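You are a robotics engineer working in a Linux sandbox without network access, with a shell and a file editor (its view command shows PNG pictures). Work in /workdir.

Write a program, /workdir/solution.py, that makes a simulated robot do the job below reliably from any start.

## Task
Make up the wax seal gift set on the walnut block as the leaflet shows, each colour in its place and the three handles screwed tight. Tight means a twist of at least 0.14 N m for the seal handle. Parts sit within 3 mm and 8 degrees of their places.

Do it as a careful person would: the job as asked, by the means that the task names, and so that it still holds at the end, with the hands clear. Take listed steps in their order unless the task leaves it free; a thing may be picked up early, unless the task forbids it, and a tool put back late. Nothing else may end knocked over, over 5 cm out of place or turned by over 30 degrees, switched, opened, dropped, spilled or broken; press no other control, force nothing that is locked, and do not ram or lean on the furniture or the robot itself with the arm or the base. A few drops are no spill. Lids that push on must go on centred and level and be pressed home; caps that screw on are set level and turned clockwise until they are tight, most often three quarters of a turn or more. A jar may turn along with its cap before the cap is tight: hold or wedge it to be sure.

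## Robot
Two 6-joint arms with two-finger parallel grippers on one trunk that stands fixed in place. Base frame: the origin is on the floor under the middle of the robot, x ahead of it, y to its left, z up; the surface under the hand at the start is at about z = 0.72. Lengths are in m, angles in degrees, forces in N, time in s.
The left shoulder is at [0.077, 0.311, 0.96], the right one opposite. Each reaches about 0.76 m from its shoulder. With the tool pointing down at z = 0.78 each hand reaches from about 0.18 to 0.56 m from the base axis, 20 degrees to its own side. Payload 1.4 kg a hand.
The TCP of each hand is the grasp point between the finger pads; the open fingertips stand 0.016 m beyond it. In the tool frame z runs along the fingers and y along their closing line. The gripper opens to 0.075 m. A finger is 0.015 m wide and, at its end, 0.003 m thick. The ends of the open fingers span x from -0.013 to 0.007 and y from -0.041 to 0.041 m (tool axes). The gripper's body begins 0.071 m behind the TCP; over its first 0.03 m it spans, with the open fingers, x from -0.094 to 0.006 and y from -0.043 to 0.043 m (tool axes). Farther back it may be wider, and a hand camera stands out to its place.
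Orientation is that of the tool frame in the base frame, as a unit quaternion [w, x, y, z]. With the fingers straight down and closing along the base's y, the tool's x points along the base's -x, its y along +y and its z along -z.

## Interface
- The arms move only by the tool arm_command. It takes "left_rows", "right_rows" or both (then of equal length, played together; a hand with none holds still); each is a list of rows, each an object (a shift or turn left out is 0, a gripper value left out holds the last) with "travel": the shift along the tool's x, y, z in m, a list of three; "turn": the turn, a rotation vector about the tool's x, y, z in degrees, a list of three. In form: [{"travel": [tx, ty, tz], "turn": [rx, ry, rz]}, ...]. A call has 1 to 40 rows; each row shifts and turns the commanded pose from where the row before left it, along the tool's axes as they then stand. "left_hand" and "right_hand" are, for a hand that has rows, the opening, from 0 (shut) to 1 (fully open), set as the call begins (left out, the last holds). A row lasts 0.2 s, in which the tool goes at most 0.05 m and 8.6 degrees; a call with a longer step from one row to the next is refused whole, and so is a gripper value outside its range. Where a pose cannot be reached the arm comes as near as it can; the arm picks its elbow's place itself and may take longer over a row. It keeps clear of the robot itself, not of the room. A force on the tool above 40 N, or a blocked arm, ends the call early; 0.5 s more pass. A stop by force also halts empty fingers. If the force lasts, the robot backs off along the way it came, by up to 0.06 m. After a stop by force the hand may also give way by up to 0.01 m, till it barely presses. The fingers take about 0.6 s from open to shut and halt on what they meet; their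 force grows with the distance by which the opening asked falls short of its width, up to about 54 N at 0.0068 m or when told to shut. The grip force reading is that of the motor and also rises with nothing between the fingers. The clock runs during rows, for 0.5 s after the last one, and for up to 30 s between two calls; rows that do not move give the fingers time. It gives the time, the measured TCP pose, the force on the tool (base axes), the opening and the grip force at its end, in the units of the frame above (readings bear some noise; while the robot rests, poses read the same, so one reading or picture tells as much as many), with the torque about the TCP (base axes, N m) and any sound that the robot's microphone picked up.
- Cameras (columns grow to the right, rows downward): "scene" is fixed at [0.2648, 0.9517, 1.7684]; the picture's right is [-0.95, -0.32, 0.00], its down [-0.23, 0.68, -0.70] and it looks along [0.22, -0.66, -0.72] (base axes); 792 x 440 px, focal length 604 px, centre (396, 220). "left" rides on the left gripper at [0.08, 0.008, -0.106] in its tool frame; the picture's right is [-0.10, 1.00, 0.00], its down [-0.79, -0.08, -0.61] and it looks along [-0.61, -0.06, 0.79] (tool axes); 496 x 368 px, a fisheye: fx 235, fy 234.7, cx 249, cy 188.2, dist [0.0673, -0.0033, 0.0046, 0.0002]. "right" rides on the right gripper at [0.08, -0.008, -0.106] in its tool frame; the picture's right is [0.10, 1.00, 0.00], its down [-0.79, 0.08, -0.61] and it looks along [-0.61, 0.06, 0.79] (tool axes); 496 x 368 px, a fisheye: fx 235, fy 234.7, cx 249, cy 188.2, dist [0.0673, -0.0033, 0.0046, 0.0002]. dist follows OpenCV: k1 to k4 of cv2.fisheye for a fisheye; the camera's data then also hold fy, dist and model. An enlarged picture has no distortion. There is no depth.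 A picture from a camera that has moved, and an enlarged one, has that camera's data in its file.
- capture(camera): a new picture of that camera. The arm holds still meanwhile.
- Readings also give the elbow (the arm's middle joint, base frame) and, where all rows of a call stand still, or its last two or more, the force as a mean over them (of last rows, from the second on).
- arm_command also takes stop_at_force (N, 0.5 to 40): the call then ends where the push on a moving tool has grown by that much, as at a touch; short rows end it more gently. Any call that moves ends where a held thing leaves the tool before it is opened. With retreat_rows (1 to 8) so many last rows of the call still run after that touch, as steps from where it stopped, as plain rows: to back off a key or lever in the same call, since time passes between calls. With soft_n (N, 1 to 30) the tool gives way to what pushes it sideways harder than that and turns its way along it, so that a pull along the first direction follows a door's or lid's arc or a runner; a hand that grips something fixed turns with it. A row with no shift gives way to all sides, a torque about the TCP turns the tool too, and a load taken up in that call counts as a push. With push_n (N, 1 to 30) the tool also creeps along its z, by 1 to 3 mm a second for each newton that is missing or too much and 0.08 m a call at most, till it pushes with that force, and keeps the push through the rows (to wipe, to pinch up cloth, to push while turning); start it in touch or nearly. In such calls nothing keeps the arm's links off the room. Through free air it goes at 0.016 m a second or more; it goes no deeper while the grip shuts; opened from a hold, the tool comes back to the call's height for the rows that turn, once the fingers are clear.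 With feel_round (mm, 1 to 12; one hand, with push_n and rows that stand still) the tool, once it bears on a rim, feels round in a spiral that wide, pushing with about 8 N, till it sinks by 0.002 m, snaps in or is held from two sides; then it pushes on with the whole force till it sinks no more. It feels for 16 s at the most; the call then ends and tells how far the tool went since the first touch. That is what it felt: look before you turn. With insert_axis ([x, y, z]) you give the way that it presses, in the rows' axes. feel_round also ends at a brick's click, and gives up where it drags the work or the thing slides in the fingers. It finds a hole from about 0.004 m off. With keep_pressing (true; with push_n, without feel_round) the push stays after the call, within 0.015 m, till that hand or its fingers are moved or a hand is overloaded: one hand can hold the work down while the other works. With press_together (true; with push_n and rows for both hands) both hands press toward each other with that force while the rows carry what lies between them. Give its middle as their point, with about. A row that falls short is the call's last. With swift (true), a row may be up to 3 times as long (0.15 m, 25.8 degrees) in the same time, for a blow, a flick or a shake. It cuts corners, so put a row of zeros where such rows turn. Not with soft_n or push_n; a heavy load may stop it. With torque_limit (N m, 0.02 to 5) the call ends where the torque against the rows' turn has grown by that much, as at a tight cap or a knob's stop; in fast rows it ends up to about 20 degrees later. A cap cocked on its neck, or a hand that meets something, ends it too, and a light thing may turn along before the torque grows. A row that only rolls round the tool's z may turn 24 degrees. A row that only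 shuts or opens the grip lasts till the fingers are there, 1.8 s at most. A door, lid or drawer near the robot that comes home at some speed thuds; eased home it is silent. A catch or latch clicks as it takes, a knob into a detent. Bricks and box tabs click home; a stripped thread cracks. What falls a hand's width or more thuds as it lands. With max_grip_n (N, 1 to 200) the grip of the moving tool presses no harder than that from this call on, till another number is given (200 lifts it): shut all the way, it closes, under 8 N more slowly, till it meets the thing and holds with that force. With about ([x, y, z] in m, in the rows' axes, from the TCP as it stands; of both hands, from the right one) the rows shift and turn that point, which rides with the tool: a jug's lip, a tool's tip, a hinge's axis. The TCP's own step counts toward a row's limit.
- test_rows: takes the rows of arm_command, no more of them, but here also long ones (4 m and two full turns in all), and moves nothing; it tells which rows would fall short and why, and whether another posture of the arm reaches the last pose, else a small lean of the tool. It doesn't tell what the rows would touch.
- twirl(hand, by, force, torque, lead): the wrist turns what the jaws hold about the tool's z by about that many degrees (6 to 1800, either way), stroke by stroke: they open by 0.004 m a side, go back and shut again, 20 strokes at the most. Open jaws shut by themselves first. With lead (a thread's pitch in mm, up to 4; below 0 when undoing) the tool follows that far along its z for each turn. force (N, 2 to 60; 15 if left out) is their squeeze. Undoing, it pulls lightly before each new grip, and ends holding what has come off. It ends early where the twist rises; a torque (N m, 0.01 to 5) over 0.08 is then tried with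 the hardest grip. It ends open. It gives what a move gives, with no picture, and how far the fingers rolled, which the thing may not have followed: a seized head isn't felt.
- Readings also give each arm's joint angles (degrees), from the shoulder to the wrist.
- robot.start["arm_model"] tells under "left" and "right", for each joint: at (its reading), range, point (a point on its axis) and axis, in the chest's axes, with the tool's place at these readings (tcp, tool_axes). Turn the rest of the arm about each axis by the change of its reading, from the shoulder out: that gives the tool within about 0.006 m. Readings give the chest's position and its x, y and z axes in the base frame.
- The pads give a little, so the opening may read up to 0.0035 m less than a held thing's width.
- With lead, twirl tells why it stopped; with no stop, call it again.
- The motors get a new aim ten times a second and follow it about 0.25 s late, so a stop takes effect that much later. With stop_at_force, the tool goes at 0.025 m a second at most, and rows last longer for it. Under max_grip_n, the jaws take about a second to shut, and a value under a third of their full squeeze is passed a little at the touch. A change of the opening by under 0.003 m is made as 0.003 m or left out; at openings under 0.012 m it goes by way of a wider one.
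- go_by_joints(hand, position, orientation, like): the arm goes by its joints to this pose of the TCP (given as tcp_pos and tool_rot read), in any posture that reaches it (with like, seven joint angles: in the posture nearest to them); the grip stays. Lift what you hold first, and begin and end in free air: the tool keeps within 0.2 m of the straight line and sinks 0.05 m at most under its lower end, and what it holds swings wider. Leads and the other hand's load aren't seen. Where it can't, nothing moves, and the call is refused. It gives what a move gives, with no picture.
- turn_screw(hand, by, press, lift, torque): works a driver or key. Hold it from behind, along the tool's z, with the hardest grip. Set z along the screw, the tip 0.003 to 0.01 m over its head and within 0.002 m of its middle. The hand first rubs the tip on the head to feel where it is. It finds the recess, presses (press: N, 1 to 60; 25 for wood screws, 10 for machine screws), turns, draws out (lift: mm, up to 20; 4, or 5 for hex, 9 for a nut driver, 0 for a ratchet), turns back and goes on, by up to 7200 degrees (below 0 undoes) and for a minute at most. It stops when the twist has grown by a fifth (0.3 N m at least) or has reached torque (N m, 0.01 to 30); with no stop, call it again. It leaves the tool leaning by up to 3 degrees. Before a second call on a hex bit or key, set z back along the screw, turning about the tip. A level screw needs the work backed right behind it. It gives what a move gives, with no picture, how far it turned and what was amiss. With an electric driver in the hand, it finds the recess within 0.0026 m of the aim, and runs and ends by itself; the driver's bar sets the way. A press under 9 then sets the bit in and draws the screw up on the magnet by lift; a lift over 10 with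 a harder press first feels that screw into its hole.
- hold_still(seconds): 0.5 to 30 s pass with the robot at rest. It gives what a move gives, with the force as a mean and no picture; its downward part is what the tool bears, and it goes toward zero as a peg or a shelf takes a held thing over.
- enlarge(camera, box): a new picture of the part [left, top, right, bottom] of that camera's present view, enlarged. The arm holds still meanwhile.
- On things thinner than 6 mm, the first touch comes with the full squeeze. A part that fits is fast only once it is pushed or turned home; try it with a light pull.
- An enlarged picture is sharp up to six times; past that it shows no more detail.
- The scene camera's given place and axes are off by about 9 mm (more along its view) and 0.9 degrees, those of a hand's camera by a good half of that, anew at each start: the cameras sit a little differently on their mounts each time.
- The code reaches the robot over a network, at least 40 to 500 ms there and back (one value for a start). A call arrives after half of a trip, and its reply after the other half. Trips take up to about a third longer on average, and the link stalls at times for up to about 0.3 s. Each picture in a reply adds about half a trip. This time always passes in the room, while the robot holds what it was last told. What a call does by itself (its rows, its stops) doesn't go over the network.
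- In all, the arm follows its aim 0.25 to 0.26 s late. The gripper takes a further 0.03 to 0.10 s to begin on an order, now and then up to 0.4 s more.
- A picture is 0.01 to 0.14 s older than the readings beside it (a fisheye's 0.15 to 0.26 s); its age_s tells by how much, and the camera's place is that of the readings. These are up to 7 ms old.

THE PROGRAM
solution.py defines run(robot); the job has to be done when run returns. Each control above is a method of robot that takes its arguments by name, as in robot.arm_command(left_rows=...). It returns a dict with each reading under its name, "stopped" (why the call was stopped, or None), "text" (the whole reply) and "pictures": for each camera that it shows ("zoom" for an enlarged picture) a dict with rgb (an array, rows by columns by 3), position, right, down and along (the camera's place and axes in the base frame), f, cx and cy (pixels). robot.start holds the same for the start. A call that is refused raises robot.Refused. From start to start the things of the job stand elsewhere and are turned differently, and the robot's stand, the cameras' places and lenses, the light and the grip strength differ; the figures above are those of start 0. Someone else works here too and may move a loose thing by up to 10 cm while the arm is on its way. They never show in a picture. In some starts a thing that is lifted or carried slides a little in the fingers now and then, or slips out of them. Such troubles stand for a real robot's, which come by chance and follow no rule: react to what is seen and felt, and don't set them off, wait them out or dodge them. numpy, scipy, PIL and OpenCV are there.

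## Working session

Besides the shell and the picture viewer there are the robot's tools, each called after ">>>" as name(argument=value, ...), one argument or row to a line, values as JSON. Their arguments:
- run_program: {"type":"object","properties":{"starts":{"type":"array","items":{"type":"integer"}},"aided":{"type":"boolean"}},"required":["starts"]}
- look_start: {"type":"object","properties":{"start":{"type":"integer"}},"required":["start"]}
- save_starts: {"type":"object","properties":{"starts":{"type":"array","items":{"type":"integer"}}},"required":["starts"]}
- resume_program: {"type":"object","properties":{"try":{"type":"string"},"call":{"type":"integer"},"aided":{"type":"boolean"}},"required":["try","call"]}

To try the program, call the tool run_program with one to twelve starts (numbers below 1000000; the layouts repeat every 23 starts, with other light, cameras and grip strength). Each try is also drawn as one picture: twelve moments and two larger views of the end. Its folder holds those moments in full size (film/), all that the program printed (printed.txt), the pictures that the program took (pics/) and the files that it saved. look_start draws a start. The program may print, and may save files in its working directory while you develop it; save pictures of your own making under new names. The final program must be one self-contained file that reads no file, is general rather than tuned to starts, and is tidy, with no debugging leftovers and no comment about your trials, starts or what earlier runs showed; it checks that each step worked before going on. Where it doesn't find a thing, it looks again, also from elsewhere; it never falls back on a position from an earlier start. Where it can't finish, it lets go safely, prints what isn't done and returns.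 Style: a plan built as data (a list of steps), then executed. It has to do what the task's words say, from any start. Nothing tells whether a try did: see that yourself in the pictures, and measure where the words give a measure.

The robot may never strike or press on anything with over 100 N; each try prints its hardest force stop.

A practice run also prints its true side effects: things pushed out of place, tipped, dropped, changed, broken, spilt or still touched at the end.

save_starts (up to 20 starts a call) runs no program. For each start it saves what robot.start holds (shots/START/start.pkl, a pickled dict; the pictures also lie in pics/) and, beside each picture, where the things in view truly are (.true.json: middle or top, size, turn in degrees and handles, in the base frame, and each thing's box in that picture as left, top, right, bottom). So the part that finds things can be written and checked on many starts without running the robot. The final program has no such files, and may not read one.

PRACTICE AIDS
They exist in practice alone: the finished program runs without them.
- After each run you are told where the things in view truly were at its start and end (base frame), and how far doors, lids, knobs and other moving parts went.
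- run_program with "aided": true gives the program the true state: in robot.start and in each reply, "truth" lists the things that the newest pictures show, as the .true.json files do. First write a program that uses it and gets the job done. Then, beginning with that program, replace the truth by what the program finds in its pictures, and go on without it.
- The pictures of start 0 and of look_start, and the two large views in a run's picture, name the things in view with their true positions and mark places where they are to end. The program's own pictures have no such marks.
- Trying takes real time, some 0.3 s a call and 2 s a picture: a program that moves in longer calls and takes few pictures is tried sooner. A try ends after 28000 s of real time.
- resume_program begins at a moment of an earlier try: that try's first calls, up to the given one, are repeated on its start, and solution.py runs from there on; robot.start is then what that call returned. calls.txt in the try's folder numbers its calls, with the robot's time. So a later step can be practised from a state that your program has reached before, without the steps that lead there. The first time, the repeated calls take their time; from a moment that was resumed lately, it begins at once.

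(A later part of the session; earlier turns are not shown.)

```bash
cd /workdir/runs; for s in 9 32 55 10 33 56 11 34 57 3; do echo "== $s"; grep -E "REL|SC|etback|take" 026_start$s/trace.txt | cut -c1-230 | head -30; cat 026_start$s/printed.txt | head -5; done
```

```text
== 9
 68  132 SC [6, 2, 9]
 71  139  take left  cost inf w27 open49 lean64 roll-1 skew0 room-914
 74  145 SC [10, 2, 9]
 77  148  take left  cost inf w27 open49 lean65 roll1 skew0 room-966
 80  154 SC [6, 0, 12]
 83  158  take left  cost inf w27 open49 lean65 roll3 skew0 room-976
 86  163 SC [2, 2, 9]
 89  167  take left  cost inf w27 open49 lean65 roll1 skew0 room-972
== 32
 65  131 SC [6, 2, 9]
 69  138  take left  cost inf w27 open49 lean66 roll-4 skew0 room-936
 72  144 SC [10, 2, 9]
 75  148  take left  cost inf w27 open49 lean66 roll-2 skew0 room-939
 78  154 SC [6, 0, 12]
 81  157  take left  cost inf w27 open49 lean66 roll-1 skew0 room-950
 84  163 SC [2, 2, 9]
 87  166  take left  cost inf w27 open49 lean65 roll2 skew0 room-938
== 55
 63  138 SC [6, 2, 9]
 67  147  take left  cost inf w27 open49 lean67 roll1 skew0 room-984
 70  153 SC [10, 2, 9]
 73  156  take left  cost inf w27 open49 lean66 roll3 skew0 room-984
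 77  163 SC [6, 0, 12]
 80  166  take left  cost inf w27 open49 lean66 roll2 skew0 room-969
 83  172 SC [2, 2, 9]
 86  175  take left  cost inf w27 open49 lean65 roll-2 skew0 room-937
== 10
 58  118 SC [6, 2, 9]
 61  122  take left MAKESHIFT cost 16.5 w27 open39 lean61 roll-59 skew0 room25
 66  137  take left MAKESHIFT cost 15.5 w27 open39 lean59 roll-58 skew0 room20
 69  141   REL hover q0.78 bulb in tool [11.6 -3.6 34.6] moved [-2.8  3.6  2.6] w39.0 [ 25.  75.   0.  62. -18.  72. -90.]
 72  146   REL open q0.78 bulb in tool [ 8.5 -4.7 18.6] moved [14.3 -3.8  1.2] w38.7 [ 26.  86.   0.  41. -10.  72. -91.]
 74  149   REL shut q0.74 bulb in tool [ 7.7  0.2 17.4] moved [14.4 -3.4  1.8] w24.6 [ 26.  87.   0.  41. -10.  72. -91.]
 79  157 SC [10, 2, 9]
 82  164  take left  cost inf w27 open49 lean67 roll-0 skew0 room-465
 85  169 SC [6, 0, 12]
 88  173  take left  cost inf w27 open49 lean66 roll-1 skew0 room-419
 91  178 SC [2, 2, 9]
 94  181  take left  cost inf w27 open49 lean65 roll-1 skew0 room-399
dev limit on setbacks
== 33
 59  119 SC [6, 2, 9]
 63  124  take left MAKESHIFT cost 16.2 w27 open39 lean61 roll-60 skew0 room26
 68  140  take left MAKESHIFT cost 15.0 w27 open39 lean58 roll-56 skew0 room20
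 71  144   REL hover q0.75 bulb in tool [13.6 -5.7 37.3] moved [0.1 3.3 0.8] w38.9 [ 25.  74.   0.  62. -16.  71. -90.]
 74  150   REL open q0.74 bulb in tool [ 7.6 -5.8 16.9] moved [11.3 -1.3 -1. ] w38.9 [ 25.  86.   0.  42.  -8.  71. -90.]
 76  152   REL shut q0.13 bulb in tool [4.5 9.2 7.6] moved [6.6 0.5 6. ] w0.4 [ 25.  86.   0.  41.  -6.  71. -90.]
 79  158 SC [10, 2, 9]
 85  174  take left  cost inf w27 open49 lean66 roll0 skew0 room-173
 88  179 SC [6, 0, 12]
 91  182  take left  cost inf w27 open49 lean66 roll3 skew0 room-193
 94  187 SC [2, 2, 9]
 97  190  take left  cost inf w27 open49 lean66 roll-0 skew0 room-175
== 56
 62  128 SC [6, 2, 9]
 65  132  take left MAKESHIFT cost 16.1 w27 open39 lean61 roll-60 skew0 room27
 71  149  take left MAKESHIFT cost 14.9 w27 open39 lean61 roll-60 skew0 room26
 74  152   REL hover q0.76 bulb in tool [12.4 -4.8 36.4] moved [0.1 3.2 1.1] w39.0 [ 25.  75.   0.  65. -23.  71. -91.]
 78  158   REL open q0.73 bulb in tool [ 7.4 -6.2 17.1] moved [12.  -1.9 -0.4] w38.8 [ 25.  85.   0.  47. -16.  71. -91.]
 80  161   REL shut q0.14 bulb in tool [1.1 9.6 7.8] moved [ 4.9 -1.9  8. ] w0.0 [ 25.  85.   0.  47. -15.  71. -91.]
 84  167 SC [10, 2, 9]
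 88  175  take left  cost inf w27 open49 lean66 roll0 skew0 room-154
 91  181 SC [6, 0, 12]
 97  195  take left  cost inf w27 open49 lean66 roll1 skew0 room-139
100  200 SC [2, 2, 9]
103  204  take left  cost inf w27 open49 lean66 roll3 skew0 room-144
== 11
 61  120 SC [6, 2, 9]
 64  126  take right MAKESHIFT cost 11.2 w27 open33 lean52 roll39 skew0 room15
 70  140  take right MAKESHIFT cost 15.4 w27 open39 lean53 roll41 skew0 room17
 73  147  take right MAKESHIFT cost 14.3 w27 open39 lean55 roll45 skew0 room21
 76  151   REL hover q0.60 bulb in tool [17.4 -0.1 35.5] moved [-1.2 -1.   0.4] w38.5 [ 22.  73.   0.  59.  -7.  89. -60.]
 80  157   REL open q0.51 bulb in tool [ 8.1  6.1 10.9] moved [ 3.6 -5.2 -1.3] w38.5 [ 21.  82.   0.  44.  -4.  88. -61.]
 82  160   REL shut q0.53 bulb in tool [11.4  0.3 14.2] moved [11.8 -8.3 -0.8] w23.8 [ 21.  82.   0.  45.  -5.  88. -62.]
 85  163   REL lifted q0.55 bulb in tool [11.4  0.3 14.4] moved [-0.5 -8.8 -2.8] w24.1 [ 22.  72.   0.  58.  -7.  89. -61.]
 92  174 SC [10, 2, 9]
 96  180  take right MAKESHIFT cost 13.0 w27 open39 lean52 roll42 skew0 room17
 99  187  take right MAKESHIFT cost 12.1 w27 open39 lean51 roll40 skew0 room15
102  192   REL hover q0.60 bulb in tool [20.8  3.  36.3] moved [ 0.2 -3.1 -0.2] w38.9 [ 23.  74.   0.  52.   2.  92. -54.]
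105  198   REL open q0.35 bulb in tool [ 7.5  0.4 17.2] moved [12.  -6.7 -3.5] w38.9 [ 21.  85.   0.  34.   8.  91. -55.]
109  204 SC [6, 0, 12]
112  210  take left  cost inf w27 open49 lean66 roll-0 skew0 room-577
116  216 SC [2, 2, 9]
119  220  take left  cost inf w27 open49 lean66 roll1 skew0 room-587
== 34
 64  122 SC [6, 2, 9]
 68  128  take right MAKESHIFT cost 11.1 w27 open33 lean51 roll38 skew0 room15
 71  136  take right MAKESHIFT cost 11.1 w27 open39 lean55 roll44 skew0 room21
 75  140   REL hover q0.57 bulb in tool [17.8 -0.3 33.9] moved [-0.4 -1.4  0.3] w38.6 [ 22.  73.   0.  58.  -6.  87. -60.]
 78  146   REL open q0.49 bulb in tool [ 8.3  3.2 13.4] moved [ 6.3 -6.5 -2.6] w38.6 [ 20.  82.   0.  44.  -2.  86. -60.]
 80  148   REL shut q0.49 bulb in tool [ 7.3  0.2 11.6] moved [ 8.6 -6.4 -0.6] w25.7 [ 20.  83.   0.  44.  -3.  86. -61.]
 83  152   REL lifted q0.51 bulb in tool [ 7.4  0.1 11.2] moved [-3.1 -6.3  0.6] w25.7 [ 22.  72.   0.  57.  -5.  87. -60.]
 91  163 SC [10, 2, 9]
 94  168  take right MAKESHIFT cost 15.5 w27 open39 lean56 roll46 skew0 room23
 97  175  take right MAKESHIFT cost 11.7 w27 open39 lean53 roll43 skew0 room17
100  179   REL hover q0.61 bulb in tool [21.4  4.8 36.5] moved [ 0.6 -3.1 -0.6] w38.6 [ 23.  74.   0.  54.  -3.  95. -56.]
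103  185   REL open q0.50 bulb in tool [ 7.3  5.9 11.3] moved [ 4.9 -6.4 -3. ] w38.3 [ 22.  85.   0.  37.   3.  94. -57.]
105  187   REL shut q0.21 bulb in tool [ 2.1 -1.1 -3.7] moved [ 0.9 -7.7 12.9] w24.6 [ 22.  85.   0.  37.   2.  93. -57.]
108  191   REL lifted q0.53 bulb in tool [ 9.9  0.3 14. ] moved [-1.8 -7.3 -2. ] w24.6 [ 23.  74.   0.  52.  -2.  94. -56.]
115  202 SC [6, 0, 12]
118  206  take left  cost inf w27 open49 lean65 roll-1 skew0 room-455
121  212 SC [2, 2, 9]
124  215  take right MAKESHIFT cost 17.9 w27 open39 lean55 roll46 skew0 room14
127  221  take right MAKESHIFT cost 16.7 w27 open39 lean57 roll49 skew0 room15
130  226   REL hover q0.63 bulb in tool [24.5  1.1 38.8] moved [ 0.3 -3.5 -0.2] w39.4 [ 27.  78.   0.  49.  -3. 110. -49.]
133  231   REL open q0.53 bulb in tool [ 9.4  3.  16.2] moved [-0.6 -4.  -2.6] w39.4 [ 25.  85.   0.  40.  -3. 110. -51.]
135  233   REL shut q0.53 bulb in tool [ 8.   0.1 14.1] moved [ 1.1 -4.5 -0.8] w24.8 [ 25.  85.   0.  40.  -3. 109. -51.]
138  236   REL lifted q0.53 bulb in tool [ 7.9  0.1 14.3] moved [-4.6 -4.   0.7] w24.8 [ 27.  77.   0.  51.  -5. 111. -50.]
== 57
 62  118 SC [6, 2, 9]
 66  125  take right MAKESHIFT cost 12.5 w27 open39 lean55 roll42 skew0 room21
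 69  132  take right MAKESHIFT cost 10.9 w27 open39 lean54 roll45 skew0 room17
 72  136   REL hover q0.57 bulb in tool [14.7  4.1 31.4] moved [ 0.4  1.4 -1.4] w39.0 [ 23.  75.   0.  53.  -4.  94. -58.]
 75  142   REL open q0.51 bulb in tool [ 7.3  5.6 12.8] moved [ 7.2 -4.2 -4.3] w39.0 [ 22.  84.   0.  39.   1.  92. -59.]
 77  144   REL shut q0.21 bulb in tool [ 3.9 -4.  -4.5] moved [ 3.2 -8.9 14.1] w24.0 [ 22.  85.   0.  39.  -1.  93. -59.]
 80  148   REL lifted q0.30 bulb in tool [ 5.4 -3.4  9.6] moved [ 1.1 -6.3  1.3] w24.0 [ 23.  74.   0.  54.  -4.  94. -59.]
 88  160 SC [10, 2, 9]
 91  165  take left  cost inf w27 open49 lean66 roll1 skew0 room-631
 94  171 SC [6, 0, 12]
 97  173  take left  cost inf w27 open49 lean66 roll4 skew0 room-657
101  180 SC [2, 2, 9]
104  183  take left  cost inf w27 open49 lean66 roll5 skew0 room-664
== 3
 59  147 SC [6, 2, 9]
 64  165  take left MAKESHIFT cost 8.9 w27 open33 lean47 roll36 skew0 room23
 67  175  take left MAKESHIFT cost 7.2 w27 open33 lean47 roll38 skew0 room29
 71  182   REL hover q0.59 bulb in tool [13.5  0.4 36.2] moved [0.2 0.5 0.6] w32.8 [ 23.  67.   0.  64.   9. 110.  75.]
 75  190   REL open q0.30 bulb in tool [ 2.7  0.2 16.5] moved [ 5.2 -1.  -3.9] w32.8 [ 24.  76.   0.  50.  14. 112.  75.]
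 77  193   REL shut q0.26 bulb in tool [ 6.2 -0.2 14.5] moved [10.  -8.7 -2.8] w25.2 [ 24.  77.   0.  50.  10. 111.  76.]
 80  198   REL lifted q0.53 bulb in tool [ 3.7  0.2 12.9] moved [-2.7 -0.6  1.7] w25.2 [ 23.  67.   0.  62.   8. 111.  76.]
 87  212 SC [10, 2, 9]
 90  219  take left MAKESHIFT cost 8.9 w27 open33 lean48 roll36 skew0 room22
 93  228  take left MAKESHIFT cost 7.3 w27 open33 lean43 roll38 skew0 room25
 96  233   REL hover q0.64 bulb in tool [10.   3.4 39.4] moved [0.6 1.8 0.2] w32.4 [ 20.  68.   0.  61.  12. 100.  74.]
 99  241   REL open q0.52 bulb in tool [ 2.6  1.4 14.1] moved [ 3.2 -3.9 -3.4] w32.4 [ 21.  78.   0.  44.  19. 100.  74.]
101  244   REL shut q0.29 bulb in tool [ 4.9  0.6 19. ] moved [ 13.6 -10.   -6.6] w25.2 [ 21.  79.   0.  44.  16. 100.  74.]
104  249   REL lifted q0.54 bulb in tool [ 2.8  0.1 12.6] moved [-2.7 -0.   2.4] w25.2 [20. 68.  0. 58. 13. 99. 74.]
113  265 SC [6, 0, 12]
116  272  take left MAKESHIFT cost 8.3 w27 open39 lean45 roll34 skew0 room20
119  281  take left MAKESHIFT cost 6.5 w27 open39 lean46 roll35 skew0 room23
123  288   REL hover q0.60 bulb in tool [16.8 -1.3 35.9] moved [-1.1 -0.6  0.5] w39.2 [ 23.  68.   0.  59.  14. 110.  72.]
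126  295   REL open q0.48 bulb in tool [ 6.8  1.4 13. ] moved [-1.2 -1.2 -3.7] w39.6 [ 24.  78.   0.  44.  21. 112.  72.]
128  298   REL shut q0.55 bulb in tool [6.  0.  9.6] moved [ 4.6 -7.7 -1. ] w25.6 [ 24.  79.   0.  45.  16. 111.  73.]
131  304   REL lifted q0.55 bulb in tool [6.1 0.2 9.5] moved [-6.  -2.8  3.1] w25.2 [ 23.  69.   0.  57.  14. 111.  73.]
139  318 SC [2, 2, 9]
143  326  take left MAKESHIFT cost 8.6 w27 open39 lean45 roll33 skew0 room17
146  336  take left MAKESHIFT cost 7.1 w27 open33 lean46 roll36 skew0 room26
149  342   REL hover q0.60 bulb in tool [17.3  1.1 37.1] moved [-0.7 -0.4  0.3] w33.1 [ 23.  68.   0.  61.  12. 108.  72.]
152  348   REL open q0.49 bulb in tool [ 7.3 -2.5 14.4] moved [ 0.7 -3.9 -2.5] w33.1 [ 23.  75.   0.  51.  14. 109.  72.]
154  352   REL shut q0.53 bulb in tool [ 5.8  0.1 10.8] moved [ 3.3 -5.3 -1. ] w25.2 [ 23.  76.   0.  51.  11. 109.  73.]
157  356   REL lifted q0.54 bulb in tool [ 5.9  0.2 10.7] moved [-5.1 -2.4  2.4] w25.2 [ 23.  67.   0.  62.  10. 109.  73.]
```

```bash
cd /workdir/dev; cat tr.py; cat build.py; cat mo.py sm.sh
```

```text
# ---- development tracing
import pickle, time, base64, traceback
np.set_printoptions(precision=1, suppress=True, linewidth=250)
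_T = dict(calls=0, t=0, truth=None, views=[], marks=[], f=open("trace.txt", "w", buffering=1), t0=time.process_time())
def note(*a): print("%3d %4.0f" % (_T["calls"], _T["t"]), *a, file=_T["f"])
def _p(T): return "%s r%s" % (T[:3, 3] * 1000, turn_of(T))
class Recorder:
    def __init__(s, robot):
        s.robot, s.start, s.Refused = robot, robot.start, robot.Refused
        if RESUME:
            s.start = s.hold_still(seconds=.5)
            s.start["pictures"] = {n: s.capture(camera=n)["pictures"][n] for n in SIDE}
    def __getattr__(s, k):
        def call(**a):
            r = getattr(s.robot, k)(**a); _T["calls"] += 1; _T["t"] = r.get("time_s", _T["t"])
            if "truth" in r: _T["truth"] = [t for t in r["truth"] if "size" in t]
            if k == "arm_command":
                h = "left" if "left_rows" in a else "right"; F = np.array(r[h + "_contact_force"])
                odd = [l for l in r["text"].split("\n") if ":" not in l[:26] or any(w in l.lower() for w in ("sound", "hear", "short", "reach"))]
                odd = [l for l in odd if l.strip() and "joints allow" not in l]
                if r["stopped"] or odd or length(F) > 12: note("  !", h, "F", F, r["stopped"] or "", " | ".join(odd)[:260])
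            return r
        return call
def _wrap(cls, name, after=None, before=None):
    f = getattr(cls, name)
    def g(self, *a, **k):
        b = before(self, *a, **k) if before else None
        r = f(self, *a, **k)
        if after: after(r, b, self, *a, **k)
        return r
    setattr(cls, name, g)
def _view(v, b, h, window):
    v.rec = dict(call=_T["calls"], hand=h.name, window=list(window), pose=v.pose, f=v.f, centre=v.centre, items=[], truth=_T["truth"], reading=h.reading, base=h.base, bias=h.bias, mount=h.mount, width=h.width, joints=h.read("joint angles"), error=h.error, load=h.load and (h.load.part.name, h.load.hold))
    _T["views"].append(v.rec)
_wrap(Hand, "enlarge", _view)
_wrap(Hand, "calibrate", lambda r, b, h: note("calibrate", h.name, r, _p(inv(b) @ h.mount)), lambda h: h.mount)
_localise, _fit = localise, fit
def fit(*a, **k):
    r = _fit(*a, **k); _T["q"] = max(_T.get("q", 0), r[1]); return r
def localise(view, tool, point, placed, blockers):
    _T["q"] = 0; T, shown = _localise(view, tool, point, placed, blockers); r, p = offset(tool, T)
    if _T["q"]: note("   loc q%.2f shown%.2f" % (_T["q"], shown), r, p * 1000)
    view.rec["loc"], view.rec["shown"], view.rec["blockers"], view.rec["point"] = _T["q"], shown, len(blockers), point
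    view.rec["placed"] = dict(_T["bench"].placed)
    if shown: view.rec["pose"] = T @ view.rec["mount"]
    return T, shown
_wrap(Bench, "__init__", lambda r, b, s, robot: _T.update(bench=s))
def _learnt(r, b, h, tool, anchor):
    if len(h.anchors) > b[0]: note("   anchor", h.name, len(h.anchors), "innov", b[1][0], b[1][1] * 1000, "bias", h.bias, "base", inv(h.base)[:3, 3] * 1000)
_wrap(Hand, "correct", _learnt, lambda h, tool, anchor: (len(h.anchors), offset(h.reckoned(), tool)))
_detect = detect
def detect(view, *a):
    S = _detect(view, *a); view.rec["items"] += [(s.part.name, s.pose, s.score) for s in S]
    note("   see", "; ".join("%s %.2f %s t%.0f" % (s.part.name[:9], s.score, (middle_of(s.part, s.pose) * 1000).round().astype(int), angle(s.pose[:3, 2], Z)) + (" " + _near(s.part, s.pose)) * bool(s.distance < .3 and s.score > .4) for s in S))
    return S
_refit, _astray = refit, astray
def refit(view, part, T, *a, **k):
    r = _refit(view, part, T, *a, **k)
    view.rec["items"].append((part.name, *r)); d = offset(T @ shift(part.form.shape.middle), r[0] @ shift(part.form.shape.middle))
    note("   fit", part.name, "q%.2f" % r[1], "at", r[0][:3, 3] * 1000, "t%.1f" % angle(r[0][:3, 2], Z), "moved", d[0], d[1] * 1000, _near(part, r[0]))
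    return r
def astray(*a):
    r = _T["astray"] = _astray(*a); return r
def _near(part, T):
    if not _T["truth"]: return ""
    B = [t for v in _T["views"] for t in v["truth"] or [] if "walnut" in t["name"]]
    if not B: return ""
    o = np.array(B[0]["centre"]) + [0, 0, .01]; c = middle_of(part, T)
    t = min([t for t in _T["truth"] if part.name.split()[-1] in t["name"]], key=lambda t: length(t["centre"] - o - c), default=None)
    return "" if t is None else "TRUE%s t%s" % (((t["centre"] - o - c) * 1000).round().astype(int), t["tilt"])
def _take(k, b, R, T, sur):
    G = T @ k.grip; note(" take", k.hand.name, "MAKESHIFT" * int(k.makeshift), "cost %.1f w%.0f open%.0f lean%.0f roll%.0f skew%.0f room%.0f" % (k.cost, k.width * 1000, k.opening * 1000, angle(G[:3, 2], -Z), angle(G[:3, 1], Z) - 90, length(offset(k.grip, k.hold)[0]), k.hand.room(G)))
_wrap(Route, "take", _take)
_wrap(Route, "put", lambda r, *a, **k: note(" put", r[1], r[0] is not None and _p(r[0])))
_wrap(Hand, "shut", lambda r, b, h, f: note("  shut w%.1f g%s" % (h.width * 1000, h.read("finger_force")), "F", h.read("contact_force")))
_wrap(Bench, "sits", lambda r, b, s, v, h, n, *a: note(" sits", n, r, "%.1f" % (_T.get("astray", 0) * 1000)))
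_wrap(Bench, "stroke", lambda r, b, s, n: note(" stroke", r[0].name, len(r[1]) * 6, "lean%.0f" % angle(r[1][0][:3, 2], -Z)))
_wrap(Bench, "examine", lambda r, b, s, h, *a: note("  gap %.1f" % (r * 1000), "err", h.error[1] * 1000, "F", h.read("contact_force"), "M", h.read("wrist_torque")))
def _settled(r, b, h):
    d = length(h.reading[:3, 3] - b[0][:3, 3]) * 1000; _T.setdefault("settles", []).append((_T["calls"] - b[1], d))
    if _T["calls"] - b[1] > 2 or d > 3: note("   settle", h.name, _T["calls"] - b[1], "%.1f" % d, np.array(h.read("joint angles")).round().astype(int))
_wrap(Hand, "settle", _settled, lambda h: (h.reading, _T["calls"]))
_wrap(Hand, "follow", lambda r, b, h, poses, *a, **k: k.get("pressing") and note("  pressed", offset(poses[-1], h.pose)[1] * 1000, offset(poses[-1], h.pose)[0], "F", h.read("contact_force"), "M", h.read("wrist_torque"), "w%.1f" % (h.width * 1000)))
_wrap(Hand, "follow", lambda r, b, h, poses, *a, **k: h.load and len(poses) == 3 and not k and note("  lag", offset(poses[-1], h.pose)[1] * 1000))
_hc = highest_corner
def highest_corner(*a):
    r = _hc(*a); note("  corner %.1f" % (r * 1000)); return r
import sys
_wrap(Bench, "recover", None, lambda s: note("RECOVER", "" if isinstance(sys.exc_info()[1], Setback) else "CRASH " + traceback.format_exc()))
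_init = Setback.__init__
def _said(s, *a):
    note("SETBACK", *a); _init(s, *a); _T["setbacks"] = _T.get("setbacks", 0) + 1
    if _T["setbacks"] > LIMIT: raise _Enough
class _Enough(BaseException): pass
Setback.__init__ = _said
def _state(b):
    return dict(hands=[dict(mount=h.mount, base=h.base, error=h.error, bias=h.bias, doubt=h.doubt, aim=h.aim, anchors=list(h.anchors), parked=h.parked) for h in b.hands], sightings=[(s.part.name, s.pose, s.score, s.distance) for s in b.sightings], placed=dict(b.placed))
_attempt = attempt
def attempt(bench, step, *a, **k):
    i = PLAN.index(step)
    if RESUME:
        S = pickle.loads(base64.b64decode(RESUME))
        if i < S["step"] and not _T.get("resumed"): return True
        if i == S["step"] and not _T.get("resumed"):
            _T["resumed"] = True; _T["calls"] += S["call"]
            for h, d in zip(bench.hands, S["hands"]): h.__dict__.update(d)
            bench.sightings = [Sighting(PARTS[n], *r) for n, *r in S["sightings"]]; bench.placed = S["placed"]
    if STEPS and i not in STEPS: return True
    note("STEP", i, step.aim, "cpu %.0f" % (time.process_time() - _T["t0"])); _T["marks"].append(dict(_state(bench), step=i, call=_T["calls"]))
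    return _attempt(bench, step, *a, **k)
_run = run
def run(robot):
    try: _run(Recorder(robot))
    except _Enough: print("dev limit on setbacks")
    except Exception: note("CRASH", traceback.format_exc()); raise
    finally:
        note("END cpu %.0f" % (time.process_time() - _T["t0"])); pickle.dump(dict(views=_T["views"], marks=_T["marks"], settles=_T.get("settles")), open("log.pkl", "wb"))
"""build.py [final | steps=0,1,5 | resume=RUN,START,STEP]"""
import sys,glob,pickle,base64
A=dict(a.split('=') if '=' in a else (a,1) for a in sys.argv[1:])
s=''.join(open(f'/workdir/dev/{f}.py').read() for f in 'geo vis things hand see plan work job'.split())
if 'final' not in A:
    R=''
    if 'resume' in A:
        run,start,step=map(int,A['resume'].split(',')); d=glob.glob(f'/workdir/runs/{run:03d}_start{start}')[0]
        m=[m for m in pickle.load(open(d+'/log.pkl','rb'))['marks'] if m['step']==step][0]; R=base64.b64encode(pickle.dumps(m)).decode(); print(d.split('/')[-1],'call',m['call'])
    s+='\nLIMIT=%s'%A.get('limit',4)+'\nRESUME=%r\nSTEPS=%r\n'%(R,[int(x) for x in A['steps'].split(',')] if 'steps' in A else None)+open('/workdir/dev/tr.py').read()
if 'exp' in A: s+=open('/workdir/dev/%s.py'%A['exp']).read()
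open('/workdir/solution.py','w').write(s); compile(s,'s','exec')
"""mo.py RUN start:call ... [cols= w=] raw pictures (o: with overlay)"""
import sys; from ov import *
A=dict(a.split('=') for a in sys.argv[2:] if '=' in a); ims=[]
for a in sys.argv[2:]:
    if '=' in a: continue
    s,c=a.split(':'); o=c.endswith('o'); c=c.rstrip('o')
    if c.startswith('f'):
        f=sorted(glob.glob(rundir(sys.argv[1],s)+'/film/*.png'))[int(c[1:])]; im=Image.open(f).convert('RGB'); c=f.split('/')[-1]
    else:
        r=views(sys.argv[1],s)[int(c)]; v=getview(sys.argv[1],s,r)
        im=Image.fromarray(overlay(v,[(FIXTURE,HERE,(0,255,255))]*('loc' in r)+[(PARTS[n].form.shape,T,(255,0,255)) for n,T,q in r['items']]) if o else v.rgb)
    ImageDraw.Draw(im).text((3,15),'%s:%s'%(s,c),fill=(255,255,0)); ims.append(np.array(im))
mont(ims,cols=int(A.get('cols',3)),w=int(A['w']) if 'w' in A else None)
#!/bin/bash
# one line per start: steps, | = goal put, S = set down, c = insertion try, X = setback, t = stroke
for d in /workdir/runs/$(printf %03d $1)_start*; do echo -n "${d##*start}> "; awk '/STEP/{if(n!="")printf "%s:%s ", n, c; n=$4; c=""} /put True/{c=c"|"} /put False/{c=c"S"} /corner/{c=c"c"} /SETBACK/{c=c"X"} / stroke /{c=c"T"} /shut w2[4-7].* g[3-9][0-9]\.|shut w2[4-7].* g[4-9]/{k++} /END/{e=$0} END{printf "%s:%s [%s]\n", n, c, e}' $d/trace.txt | sed -E 's/\b[0-9]+: //g'; done
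```

```bash
cd /workdir/dev; cat see.py; cat c61.py; cat lib.py
```

```text
# ---------------------------------------------------------------- finding things

NEAREST = 0.02


@dataclass(eq=False)
class Sighting:
    part: Part
    pose: np.ndarray
    score: float
    distance: float


def middle_of(part, T):
    return apply(T, part.form.shape.middle)


def nearest_turn(form, goal, T):
    return max(goal @ form.turns, key=lambda G: (G[:3, :3] * T[:3, :3]).sum())


def attitude(form, up, yaw, middle=(0, 0, 0)):
    """The pose of a part with its middle at a place and one of its directions pointing up."""
    return shift(middle) @ turn(Z * yaw) @ turn(swing(up, Z)) @ shift(-form.shape.middle)


def silhouette(view, things, size=None, corner=0, scale=1):
    mask = np.zeros(size or view.rgb.shape[:2], np.uint8)
    for shape, T in things:
        for solid in shape.solids:
            points = apply(T, solid.corners)
            if ((points - view.eye) @ view.pose[:3, 2]).min() < NEAREST:
                points = apply(T, spread(*solid.ends, 0.01)[0])
                points = points[(points - view.eye) @ view.pose[:3, 2] > NEAREST]
            if len(points):
                pixels = (view.pixels(points) - corner) * scale
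                cv2.fillConvexPoly(mask, cv2.convexHull(np.int32(np.rint(8 * pixels))), 1, shift=3)
    return mask.astype(np.float32)


def grown(mask, pixels):
    disc = cv2.getStructuringElement(cv2.MORPH_ELLIPSE, (2 * int(abs(pixels) + 0.5) + 1,) * 2)
    return (cv2.dilate if pixels > 0 else cv2.erode)(mask, disc)


def search_block(view, middle):
    """The poses near a place at which pale pockets in a green frame match the picture best."""
    step, half, reach = 4, np.array([23, 37]), 85
    pockets, top, border = np.zeros((3, *(2 * half[::-1] + 1)), np.float32)
    for place, outline in POCKETS.values():
        cv2.fillPoly(pockets, [np.int32(8 * ((outline(0) + place) / step + half))], 1, shift=3)
    cv2.fillPoly(top, [np.int32(rectangle(145, 255) / step + half)], 1)
    cv2.polylines(border, [np.int32(rectangle(162, 272) / step + half)], True, 1, 3)
    pattern = np.dstack([pockets / pockets.sum() - (top - pockets) / (top - pockets).sum(), border / border.sum()])
    signs = np.dstack([view.likeness("pale"), view.likeness("green")])
    grid = np.dstack(np.meshgrid(*[np.arange(-reach, reach + 1) * step * MM] * 2, [0]))
    found = []
    for pitch, yaw in product((-6, -3, 0, 3, 6), range(0, 360, 5)):
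        T = turn(view.pose[:3, 0] * pitch, view.eye) @ shift(middle) @ turn(Z * yaw)
        pixels = view.pixels(apply(T, grid))
        score = cv2.matchTemplate(sample(signs, pixels) * view.shows(pixels)[..., None], pattern, cv2.TM_CCORR)
        _, best, _, (i, j) = cv2.minMaxLoc(score)
        found.append((best, T @ shift(grid[j + half[1], i + half[0]])))
    return [T for _, T in sorted(found, key=lambda f: -f[0])[:8]]


def guesses(view, form, spot, evidence, earlier):
    """Poses near a spot at which a part, lying as it did earlier or another way, covers the evidence well."""
    cell, inner, outer = form.shape.radius / 16, 22, 36
    scale, centre = length(spot - view.eye) / view.f / cell, view.pixels(spot)
    pixels = centre + np.dstack(np.meshgrid(*[np.arange(-outer, outer + 1)] * 2)) / scale
    patch = sample(evidence, pixels) * view.shows(pixels, 0)
    sight, tries, kept = unit(spot - view.eye), [], []
    poses = [shift(spot - apply(T, form.shape.middle)) @ T for T in earlier]
    poses += [attitude(form, up, yaw, spot) for up, yaw in product(form.rests + form.leanings, range(0, 360, form.yaw_step))]
    for i, T in enumerate(poses):
        mask = silhouette(view, [(form.skin, T)], (2 * inner + 1,) * 2, centre - inner / scale, scale)
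        _, cover, _, place = cv2.minMaxLoc(cv2.matchTemplate(patch, mask, cv2.TM_CCORR))
        tries.append((cover * (1.05 if i < len(earlier) else form.usual(T) ** 0.5), T, place))
    tries.sort(key=lambda t: -t[0])
    for cover, T, place in tries:
        if len(kept) == form.guesses or (kept and cover < 0.7 * tries[0][0]):
            break
        if all(form.apart(T, other) > 20 for other in kept):
            ray = view.rays(centre + (np.array(place) + inner - outer) / scale)
            kept.append(shift(view.eye + ray * ((spot - view.eye) @ sight) / (ray @ sight) - spot) @ T)
    return kept


def landed(view, part, T):
    """The poses along the line of sight at which a part touches the ground, the nearest to the given one first."""
    sight = unit(middle_of(part, T) - view.eye)
    ahead = FOOTING.landings(apply(T, part.form.shape.surface), sight, np.arange(-80, 80, 0.5) * MM)
    return [shift(sight * d) @ T for d in sorted(ahead, key=abs)] or [T]


def judge(view, part, T, like, clear, blockers):
    """Fits a part to the picture and rates how well its edges, its colour and its footing agree."""
    form, sight = part.form, middle_of(part, T) - view.eye
    distance, sight = length(sight), unit(sight)
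    level = np.ptp(SURFACE.heights[SURFACE.cells(apply(T, form.shape.surface))]) < MM
    tilt = 2 if level and form.lean(T) < 1 else 8
    slack = (3 + 25 * distance * length(sight[:2]) / abs(sight[2])) / abs(sight[2])
    span = max(4.0, 3 * MM * view.f / distance)
    T, edges = fit(view, form.shape, T, [tilt, tilt, 8], 2.5 * np.eye(3) + np.outer(sight, sight) * slack / 2,
                   blockers, view.outline(part.colour), span)
    mask = silhouette(view, [(form.skin, T)])
    beside = grown(mask, span) * (1 - grown(silhouette(view, [(form.shape, T)]), 1)) * (4 if part.colour == "white" else 1)
    covered = (mask * like).sum()
    colour = covered / (covered + (mask * (1 - like) * clear).sum() + (beside * like).sum() + 1)
    whole = min(1, 1.3 * covered / (mask.sum() + 1)) * view.shows(view.pixels(apply(T, form.shape.corners))).mean()
    lacking = landed(view, part, T)[0][:3, 3] - T[:3, 3]
    footing = 0.5 + 0.5 / (1 + (length(lacking) / MM / slack / 2) ** 2)
    footing *= np.interp(form.lean(T), [4, 10], [1, 0.7 if level else 1]) * np.interp(-sight[2], [0.2, 0.4], [0.3, 1])
    T = shift(lacking * np.interp(distance, [0.12, 0.3], [0.5, 1])) @ T
    return Sighting(part, T, edges * colour * np.sqrt(whole) * footing * form.usual(T), distance)


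def colour_map(view, colour, faded):
    """How much each pixel looks like a part of this colour, given what of the fixture lies behind it."""
    like = view.likeness(colour, faded)
    if colour == "green":
        rim = silhouette(view, [(Shape(FRAME), HERE)]) * (1 - silhouette(view, [(Shape(BLOCK), HERE)]))
        return like * (1 - 0.5 * grown(rim, 4))
    if colour == "white":
        return like * (1 - 0.5 * grown(silhouette(view, [(FLOORS, HERE)]), 5))
    if colour == "gold":
        dull = np.clip(6 * (view.tone[..., 2] - 0.3), 0, 1) * (abs(view.tone[..., 1] - 0.35) < 0.3)
        return np.maximum(like, dull * (1 - grown(silhouette(view, [(FIXTURE, HERE)]), 4)))
    return like


def identify(view, parts, spot, like, clear, blockers, earlier):
    """The best account of a patch of colour: one of some parts, as it was seen earlier or in a new pose."""
    earlier = [s for s in earlier if s.part in parts and length(middle_of(s.part, s.pose) - spot) < 0.06
               and silhouette(view, [(s.part.form.shape, s.pose)], (1, 1), view.pixels(spot)).any()]
    starts = [(s.part, s.pose) for s in earlier]
    starts += [(part, T) for part in parts
               for guess in guesses(view, part.form, spot, like - (1 - like) * clear, [s.pose for s in earlier if s.part is part])
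               for T in landed(view, part, guess)]
    best = None
    while starts:
        new = max((judge(view, part, T, like, clear, blockers) for part, T in starts), key=lambda s: s.score)
        if best and new.score < best.score + 0.02:
            break
        best, starts = new, [(new.part, new.pose @ slide) for slide in new.part.form.slides]
    return best


def detect(view, parts, blockers, earlier):
    """The parts that show in a picture."""
    found, blockers = [], list(blockers)
    taken = grown(silhouette(view, blockers), 2)
    for colour in dict.fromkeys(part.colour for part in parts):
        vivid, like = (colour_map(view, colour, faded) * (1 - taken) for faded in (False, True))
        left = grown(grown(np.uint8(vivid > 0.6), -3), 3)
        while left.any():
            _, labels, stats, centres = cv2.connectedComponentsWithStats(left)
            blob = 1 + stats[1:, cv2.CC_STAT_AREA].argmax()
            ray = view.rays(centres[blob])
            distance = min(GROUND.landings((view.eye - 8 * MM * Z)[None], ray, np.arange(0.04, 1, MM)), default=1)
            spot, area = view.eye + distance * ray, stats[blob, cv2.CC_STAT_AREA] * (distance / view.f / MM) ** 2
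            fitting = [p for p in parts if p.colour == colour and 0.12 * (p.form.shape.radius / MM) ** 2 < area < 4000]
            on_table = -0.34 < spot[0] < 0.3 and abs(spot[1]) < 0.56
            best = on_table and identify(view, fitting, spot, like, 1 - taken, blockers + [(RAISED, HERE)], earlier)
            if best and best.score > 0.15:
                found.append(best)
                blockers.append((best.part.form.shape, best.pose))
                mask = grown(silhouette(view, blockers[-1:]), MM * view.f / distance)
                taken, like = np.maximum(taken, mask), like * (1 - mask)
                left = grown(grown(left * np.uint8(1 - mask), -3), 3)
            else:
                left[labels == blob] = 0
    return found


def refit(view, part, T, blockers, turns, shifts, pivot=None, starts=(HERE,)):
    """The pose of a part that is known to be about somewhere, and how well it fits."""
    span, blockers = MM * view.f / length(middle_of(part, T) - view.eye), blockers + [(RAISED, HERE)]

    def best_from(poses, spans):
        return max((fit(view, part.form.shape, P, turns, shifts, blockers, view.outline(part.colour), span * mm, T, pivot)
                    for P, mm in product(poses, spans)), key=lambda f: f[1])

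    found, _ = best_from([start @ T for start in starts], (1.5, 4))
    return best_from([found @ slide for slide in [HERE, *part.form.slides]], (1, 2.5))


def in_fingers(view, part, T, tool, blockers):
    """The pose of a held part and how well it fits. That it has swung or slid is believed only if that fits better."""
    closing, pads = tool[:3, 1], apply(tool, 10 * MM * Z)
    across, spin = np.outer(closing, closing), np.outer(T[:3, 2], T[:3, 2])
    freedom = 1.5 * np.eye(3) + 7 * (across + spin), 3 * np.eye(3) - 2 * across, apply(inv(T), pads)
    kept = refit(view, part, T, blockers, *freedom)
    if kept[1] > 0.55:
        return kept
    slides = [shift(tool[:3, :3] @ [x * MM, 0, z * MM]) @ turn(closing * swung, pads)
              for x, z in ((0, 0), (7, 0), (-7, 0), (0, 6)) for swung in (0, 15, -15)]
    slid = refit(view, part, T, blockers, *freedom, slides)
    return slid if slid[1] > kept[1] + 0.12 else kept


def astray(view, form, T, goal):
    """How far the corners of a part seem from their places at the most; depth, which shows less well, counts less."""
    corners = apply(T, form.shape.corners)
    off, sight = corners - apply(nearest_turn(form, goal, T), form.shape.corners), unit(corners - view.eye)
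    return length(off - 0.5 * sight * (off * sight).sum(1, keepdims=True)).max()


class Landmarks:
    """The edges that a picture should show of the fixture and of the parts that are in their places."""
    middle = np.zeros(3)

    def __init__(self, view, placed, blockers, gap):
        found, fixture = [], (FIXTURE, HERE)
        for thing in [fixture, *placed]:
            shape, T = thing
            points, along, pale = shape.edges(apply(inv(T), view.eye), gap)
            points, along = apply(T, points), along @ T[:3, :3].T
            keep = view.shows(view.pixels(points)) & ((points[:, 2] > 0.5 * MM) | (thing is fixture))
            keep[keep] = ~view.hidden(points[keep], blockers + [other for other in placed if other is not thing])
            found.append((points[keep], along[keep], pale[keep] & (thing is fixture)))
        self.found = [np.concatenate(x) for x in zip(*found)]

    def edges(self, eye, gap):
        return self.found


def localise(view, tool, point, placed, blockers):
    """The tool's pose as the set in a picture tells it, and how much of the block's top (0 to 1) bears that out."""
    top = ring(np.array(list(product(range(-70, 71, 10), range(-125, 126, 10)))), 0) * MM
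    shown = (view.shows(view.pixels(top)) & ~view.hidden(top, blockers)).mean()
    if shown < 0.08:
        return tool, 0.0
    span, pale = MM * view.f / length(point - view.eye), view.likeness("pale")
    marks = Landmarks(view, placed, blockers, 5 * MM / span)
    starts = [(0, 0, 1.5), (0, 0, 4), *ring(polygon(6, 4), 2)]
    T, score = max((fit(view, marks, shift(view.pose[:3, :2] @ [x, y] * MM), 0.8, 3, [], pale, max(3, span * mm), HERE, tool[:3, 3])
                    for x, y, mm in starts), key=lambda f: f[1])
    return inv(T) @ tool, shown * (score > 0.3)
from c28 import *
def best(n):
    B=PB[n][1]; hands=[FakeHand(h,B) for h in SIDE]; W=layout(n)
    name=max([k for k in W if 'handle' in k],key=lambda k:middle_of(PARTS[k],W[k])[0]); T=W.pop(name)
    for k,p in GOALS.items():
        if k!=name: W[k]=shift(np.r_[POCKETS[p][0],-6.8+21*('handle' in k)]*MM)
    O=Obstacles([(PARTS[k].form.shape,v) for k,v in W.items()]); out='%d %s'%(n,name)
    R=Route(HANDLE,shift(np.r_[POCKETS[GOALS[name]][0],14.2]*MM),hands,O)
    poses,openings,costs,hold=R.takes; G=T@HANDLE.turns[:,None]@poses
    info=[(round(p.place[2,3]*1000),p.depth,a) for p in HANDLE.pinches for a in p.angles]
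    for h in hands:
        e=O.effort(h,G,openings,R.widths[hold]); c=e+costs; on=R.onward[0][h][hold]
        for key,v in (("total",c+on),):
          for j in np.argsort(v.ravel())[:3]:
            k,i=np.unravel_index(j,c.shape)
            if np.isfinite(v[k,i]): out+='\n %s %s %s o%.0f effort %.1f cost %.1f onward %.1f tilt%.0f room%.0f crowd%.1f'%(h.name,key,info[hold[i]],openings[i]*1000,e[k,i],costs[i],on[i],angle(G[k,i][:3,1],Z)-90,h.room(G[k,i]),O.crowding(G[k,i][None],openings[i:i+1],R.widths[hold][i:i+1])[0])
    return out
if __name__=='__main__':
    for o in Pool(2).map(best,[9,10,11,3]): print(o)
import os
for _f in ('geo','vis','things','hand','see','plan','work','job','dbg'): exec(open('/workdir/dev/'+_f+'.py').read())
from ml import *
np.set_printoptions(precision=2,suppress=True,linewidth=200)
def LV(l): return View(l['pic'],l['pose'])
def loadrun(name): return pickle.load(open(glob.glob(f'/workdir/runs/{name}*/log.pkl')[0],'rb'))
```

```bash
cd /workdir/dev; cat vis.py; cat ov.py
```

```text
# ---------------------------------------------------------------- pictures

GAMMA = 1.5
TONES = np.float32([[0.3, 2, 0], [0.5, -2, 1.5], [0.2, 0, -1.5]]) / GAMMA

# Where each colour lies in the plane of red over green and green over blue.
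PALETTE = {
    "plain": [(0, 0.05), (0.3, 0.4), (0.55, 0.55), (0.62, 0.65), (0.65, 0.3), (1.0, 0.35), (-0.1, 0.15)],
    "red": [(2.1, 0.05), (1.65, 0.05), (1.7, 0.35)],
    "green": [(-1.1, 0.5), (-0.85, 0.45), (-0.58, 0.3), (-0.45, 0.62), (-0.1, 0.65)],
    "blue": [(-0.6, -0.72), (-0.35, -0.45), (-0.05, -0.48)],
    "purple": [(0.9, -0.85), (0.65, -0.6), (0.95, -0.58)],
    "teal": [(-1.25, 0), (-0.8, 0)],
    "pink": [(1.05, -0.17), (0.8, -0.1)],
    "gold": [(0.5, 1.55), (0.5, 1.1), (0.2, 0.95), (0.8, 1.3), (1.05, 1.9)],
}


@cache
def nearness(colour, faded):
    """A table over the colour plane: 1 where this colour is the nearest by far, 0 where another is.

    A faded colour, as glare leaves it, has only to be told from the plain ones."""
    grid = np.dstack(np.meshgrid(*[np.arange(-2.5, 2.5, 0.05)] * 2))
    own, others = PALETTE[colour], [spot for name in PALETTE if name != colour for spot in PALETTE[name]]
    if faded:
        own, others = np.r_[own, np.array(own[:2]) * 0.5, np.array(own[:1]) * 0.3], PALETTE["plain"] + PALETTE["gold"]
    own, others = (length(grid[:, :, None] - np.array(spots)).min(2) for spots in (own, others))
    return np.clip(0.5 + 2 * (others - own), 0, 1).astype(np.float32)


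def sample(image, pixels):
    grid = pixels.astype(np.float32).reshape(len(pixels), -1, 2)
    values = cv2.remap(image, grid, None, cv2.INTER_LINEAR, borderMode=cv2.BORDER_REPLICATE)
    return values.reshape(pixels.shape[:-1] + image.shape[2:])


class View:
    """An enlarged picture. tone holds log brightness, red over green and green over blue."""

    def __init__(self, picture, pose):
        self.rgb, self.pose = picture["rgb"], pose
        self.f, self.centre = picture["f"], np.array([picture["cx"], picture["cy"]]) - 0.5
        self.light = cv2.GaussianBlur((self.rgb.astype(np.float32) + 15) ** GAMMA, (0, 0), 0.8)
        self.tone = np.log(self.light) @ TONES
        self.outline = cache(self.outline)

    @property
    def eye(self):
        return self.pose[:3, 3]

    def likeness(self, colour, faded=False):
        bright = self.tone[..., 0]
        if colour == "pale":
            return np.clip(2 * (bright - np.percentile(bright, 25) - 0.15), 0, 1)
        if colour == "white":
            tint = length(self.tone[..., 1:] - np.float32([0.1, 0.15]))
            return np.clip(5 * (bright - np.median(bright) - 0.15), 0, 1) * np.clip(2.7 - 9 * tint, 0, 1)
        like = sample(nearness(colour, faded and colour != "gold"), (self.tone[..., 1:] + 2.5) / 0.05)
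        glare = (self.rgb[..., 1] > 225) * (self.tone[..., 1] < 0.15) * np.clip(0.5 + 2 * self.tone[..., 2], 0, 1)
        return np.maximum(like, glare) if colour == "gold" else like

    def outline(self, colour):
        """What lies inside the outline of a part of this colour, brass included; a tea light's cup has none of its own."""
        return None if colour == "white" else np.maximum(self.likeness(colour, faded=True), self.likeness("gold"))

    def pixels(self, points):
        local = (points - self.eye) @ self.pose[:3, :3]
        return local[..., :2] / np.maximum(local[..., 2:], 1e-3) * self.f + self.centre

    def rays(self, pixels):
        flat = (np.asarray(pixels, float) - self.centre) / self.f
        return unit(np.concatenate([flat, np.ones_like(flat[..., :1])], -1) @ self.pose[:3, :3].T)

    def on_level(self, pixels, z):
        rays = self.rays(pixels)
        return self.eye + rays * (z - self.eye[2]) / np.minimum(rays[..., 2:], -1e-3)

    def shows(self, pixels, border=3):
        return ((pixels > border) & (pixels < np.array(self.rgb.shape[1::-1]) - 1 - border)).all(-1)

    def hidden(self, points, things):
        hidden = np.zeros(len(points), bool)
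        for shape, T in things:
            back = inv(T)
            hidden |= shape.entry(apply(back, self.eye), apply(back, points)) < 0.99
        return hidden


def edge_marks(view, shape, T, likeness, blockers, span):
    """Looks across every visible edge of a shape for steps in the picture."""
    gap = max(0.6 * MM, 5 * length(T[:3, 3] - view.eye) / view.f)
    points, along, outline = shape.edges(apply(inv(T), view.eye), gap)
    points, along = apply(T, points), along @ T[:3, :3].T
    pixels = view.pixels(points)
    keep = view.shows(pixels)
    keep[keep] = ~view.hidden(points[keep], blockers)
    if keep.sum() < 12:
        return None
    points, along, outline, pixels = points[keep], along[keep], outline[keep], pixels[keep]
    tangent = unit(view.pixels(points + 1e-4 * along) - pixels)
    normal = tangent[:, ::-1] * [-1, 1]
    steps = np.arange(-np.ceil(span) - 4, np.ceil(span) + 5)
    line = pixels[:, None] + steps[:, None] * normal[:, None]
    light = np.mean([sample(view.light, line + k * tangent[:, None]) for k in (-2, 0, 2)], 0)
    change = length((light[:, 2:] - light[:, :-2]) / cv2.blur(light, (11, 1))[:, 1:-1] @ TONES)
    before, peak, after = change[:, 2:-4], change[:, 3:-3], change[:, 4:-2]
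    place = steps[4:-4] + 0.5 * np.clip((before - after) / np.minimum(before - 2 * peak + after, -1e-6), -1, 1)
    weight = (peak >= before) * (peak > after) * peak ** 2 / (peak ** 2 + 0.07 ** 2) * (peak > 0.025)
    if likeness is not None:
        like = sample(likeness, line)
        inside, outside = like[:, 7:-1], like[:, 1:-7]
        weight = weight * np.where(outline[:, None], np.clip(0.2 + 0.3 * inside + inside - outside, 0.03, 1), 0.7)
    return points, normal, place, weight


def fit(view, shape, T, turns, shifts, blockers, likeness=None, span=12.0, expected=None, pivot=None):
    """Moves a shape till its edges lie on the picture's, and tells what share of them do.

    turns (degrees, about the pivot) and shifts (mm) tell how far it is likely to be from the expected pose:
    one number, one for each axis, or three directions as columns."""
    pivot = shift(shape.middle if pivot is None else pivot)
    expected = (T if expected is None else expected) @ pivot
    turns, shifts = (np.array(v) if np.ndim(v) == 2 else np.eye(3) * v for v in (turns, shifts))
    widths = [span * 0.6 ** i for i in range(12) if span * 0.6 ** i > 1.2] + [1.0, 0.8]
    for width in widths:
        marks = edge_marks(view, shape, T, likeness, blockers, 2.5 * width)
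        if marks is None:
            return T, 0.0
        points, normal, place, weight = marks
        local = (points - view.eye) @ view.pose[:3, :3]
        pull = np.c_[normal, -(normal * local[:, :2]).sum(1) / local[:, 2]] * view.f / local[:, 2:]
        pull = pull @ view.pose[:3, :3].T
        J = np.c_[np.cross(points - (T @ pivot)[:3, 3], pull) @ np.radians(turns), pull @ shifts * MM]
        rotation, travel = offset(T @ pivot, expected)
        home = np.r_[inv(turns) @ rotation, inv(shifts) @ travel / MM]
        step = np.zeros(6)
        for _ in range(4):
            near = weight * np.exp(-0.5 * ((place - (J @ step)[:, None]) / width) ** 2)
            total = near.sum(1) + 1e-9
            trust = total / (total + 0.15) / (2.0 * width) ** 2
            target = (near * place).sum(1) / total
            step = np.linalg.solve(J.T @ (J * trust[:, None]) + np.eye(6), J.T @ (trust * target) + home)
        T = nudged(T @ pivot, turns @ step[:3], shifts @ step[3:] * MM) @ inv(pivot)
    return T, float((weight * np.exp(-0.5 * ((place - (J @ step)[:, None]) / 1.2) ** 2)).max(1).mean())
"""ov.py RUN START calls [cols width]: overlays"""
from lib import *
from PIL import Image, ImageDraw
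def rundir(run,start): return glob.glob(f'/workdir/runs/{int(run):03d}_start{start}')[0]
def views(run,start):
    V=pickle.load(open(rundir(run,start)+'/log.pkl','rb'))['views']; F=sorted(glob.glob(rundir(run,start)+'/pics/*zoom.png'),key=lambda f:int(f.split('/')[-1].split('_')[0]))
    for v,f in zip(V[::-1],F[::-1]): v['file']=f
    return {v['call']:v for v in V}
def getview(run,start,r):
    f=r['file']
    return View(dict(rgb=np.array(Image.open(f).convert('RGB')),f=r['f'],cx=r['centre'][0]+.5,cy=r['centre'][1]+.5),r['pose'])
if __name__=='__main__':
    run,start=sys.argv[1:3]; V=views(run,start); ims=[]; calls=[]
    for a in sys.argv[3].split(','):
        lo,hi=map(int,(a+'-'+a).split('-')[:2]); calls+=[c for c in V if lo<=c<=hi]
    for c in calls:
        r=V[c]; v=getview(run,start,r)
        im=Image.fromarray(overlay(v,[(FIXTURE,HERE,(0,255,255))]*('loc' in r)+[(PARTS[n].form.shape,T,(255,0,255)) for n,T,q in r['items']]))
        ImageDraw.Draw(im).text((3,15),'call %d'%c,fill=(255,255,0)); ims.append(np.array(im))
    mont(ims,cols=int(sys.argv[4]) if len(sys.argv)>4 else 3,w=int(sys.argv[5]) if len(sys.argv)>5 else None)
```

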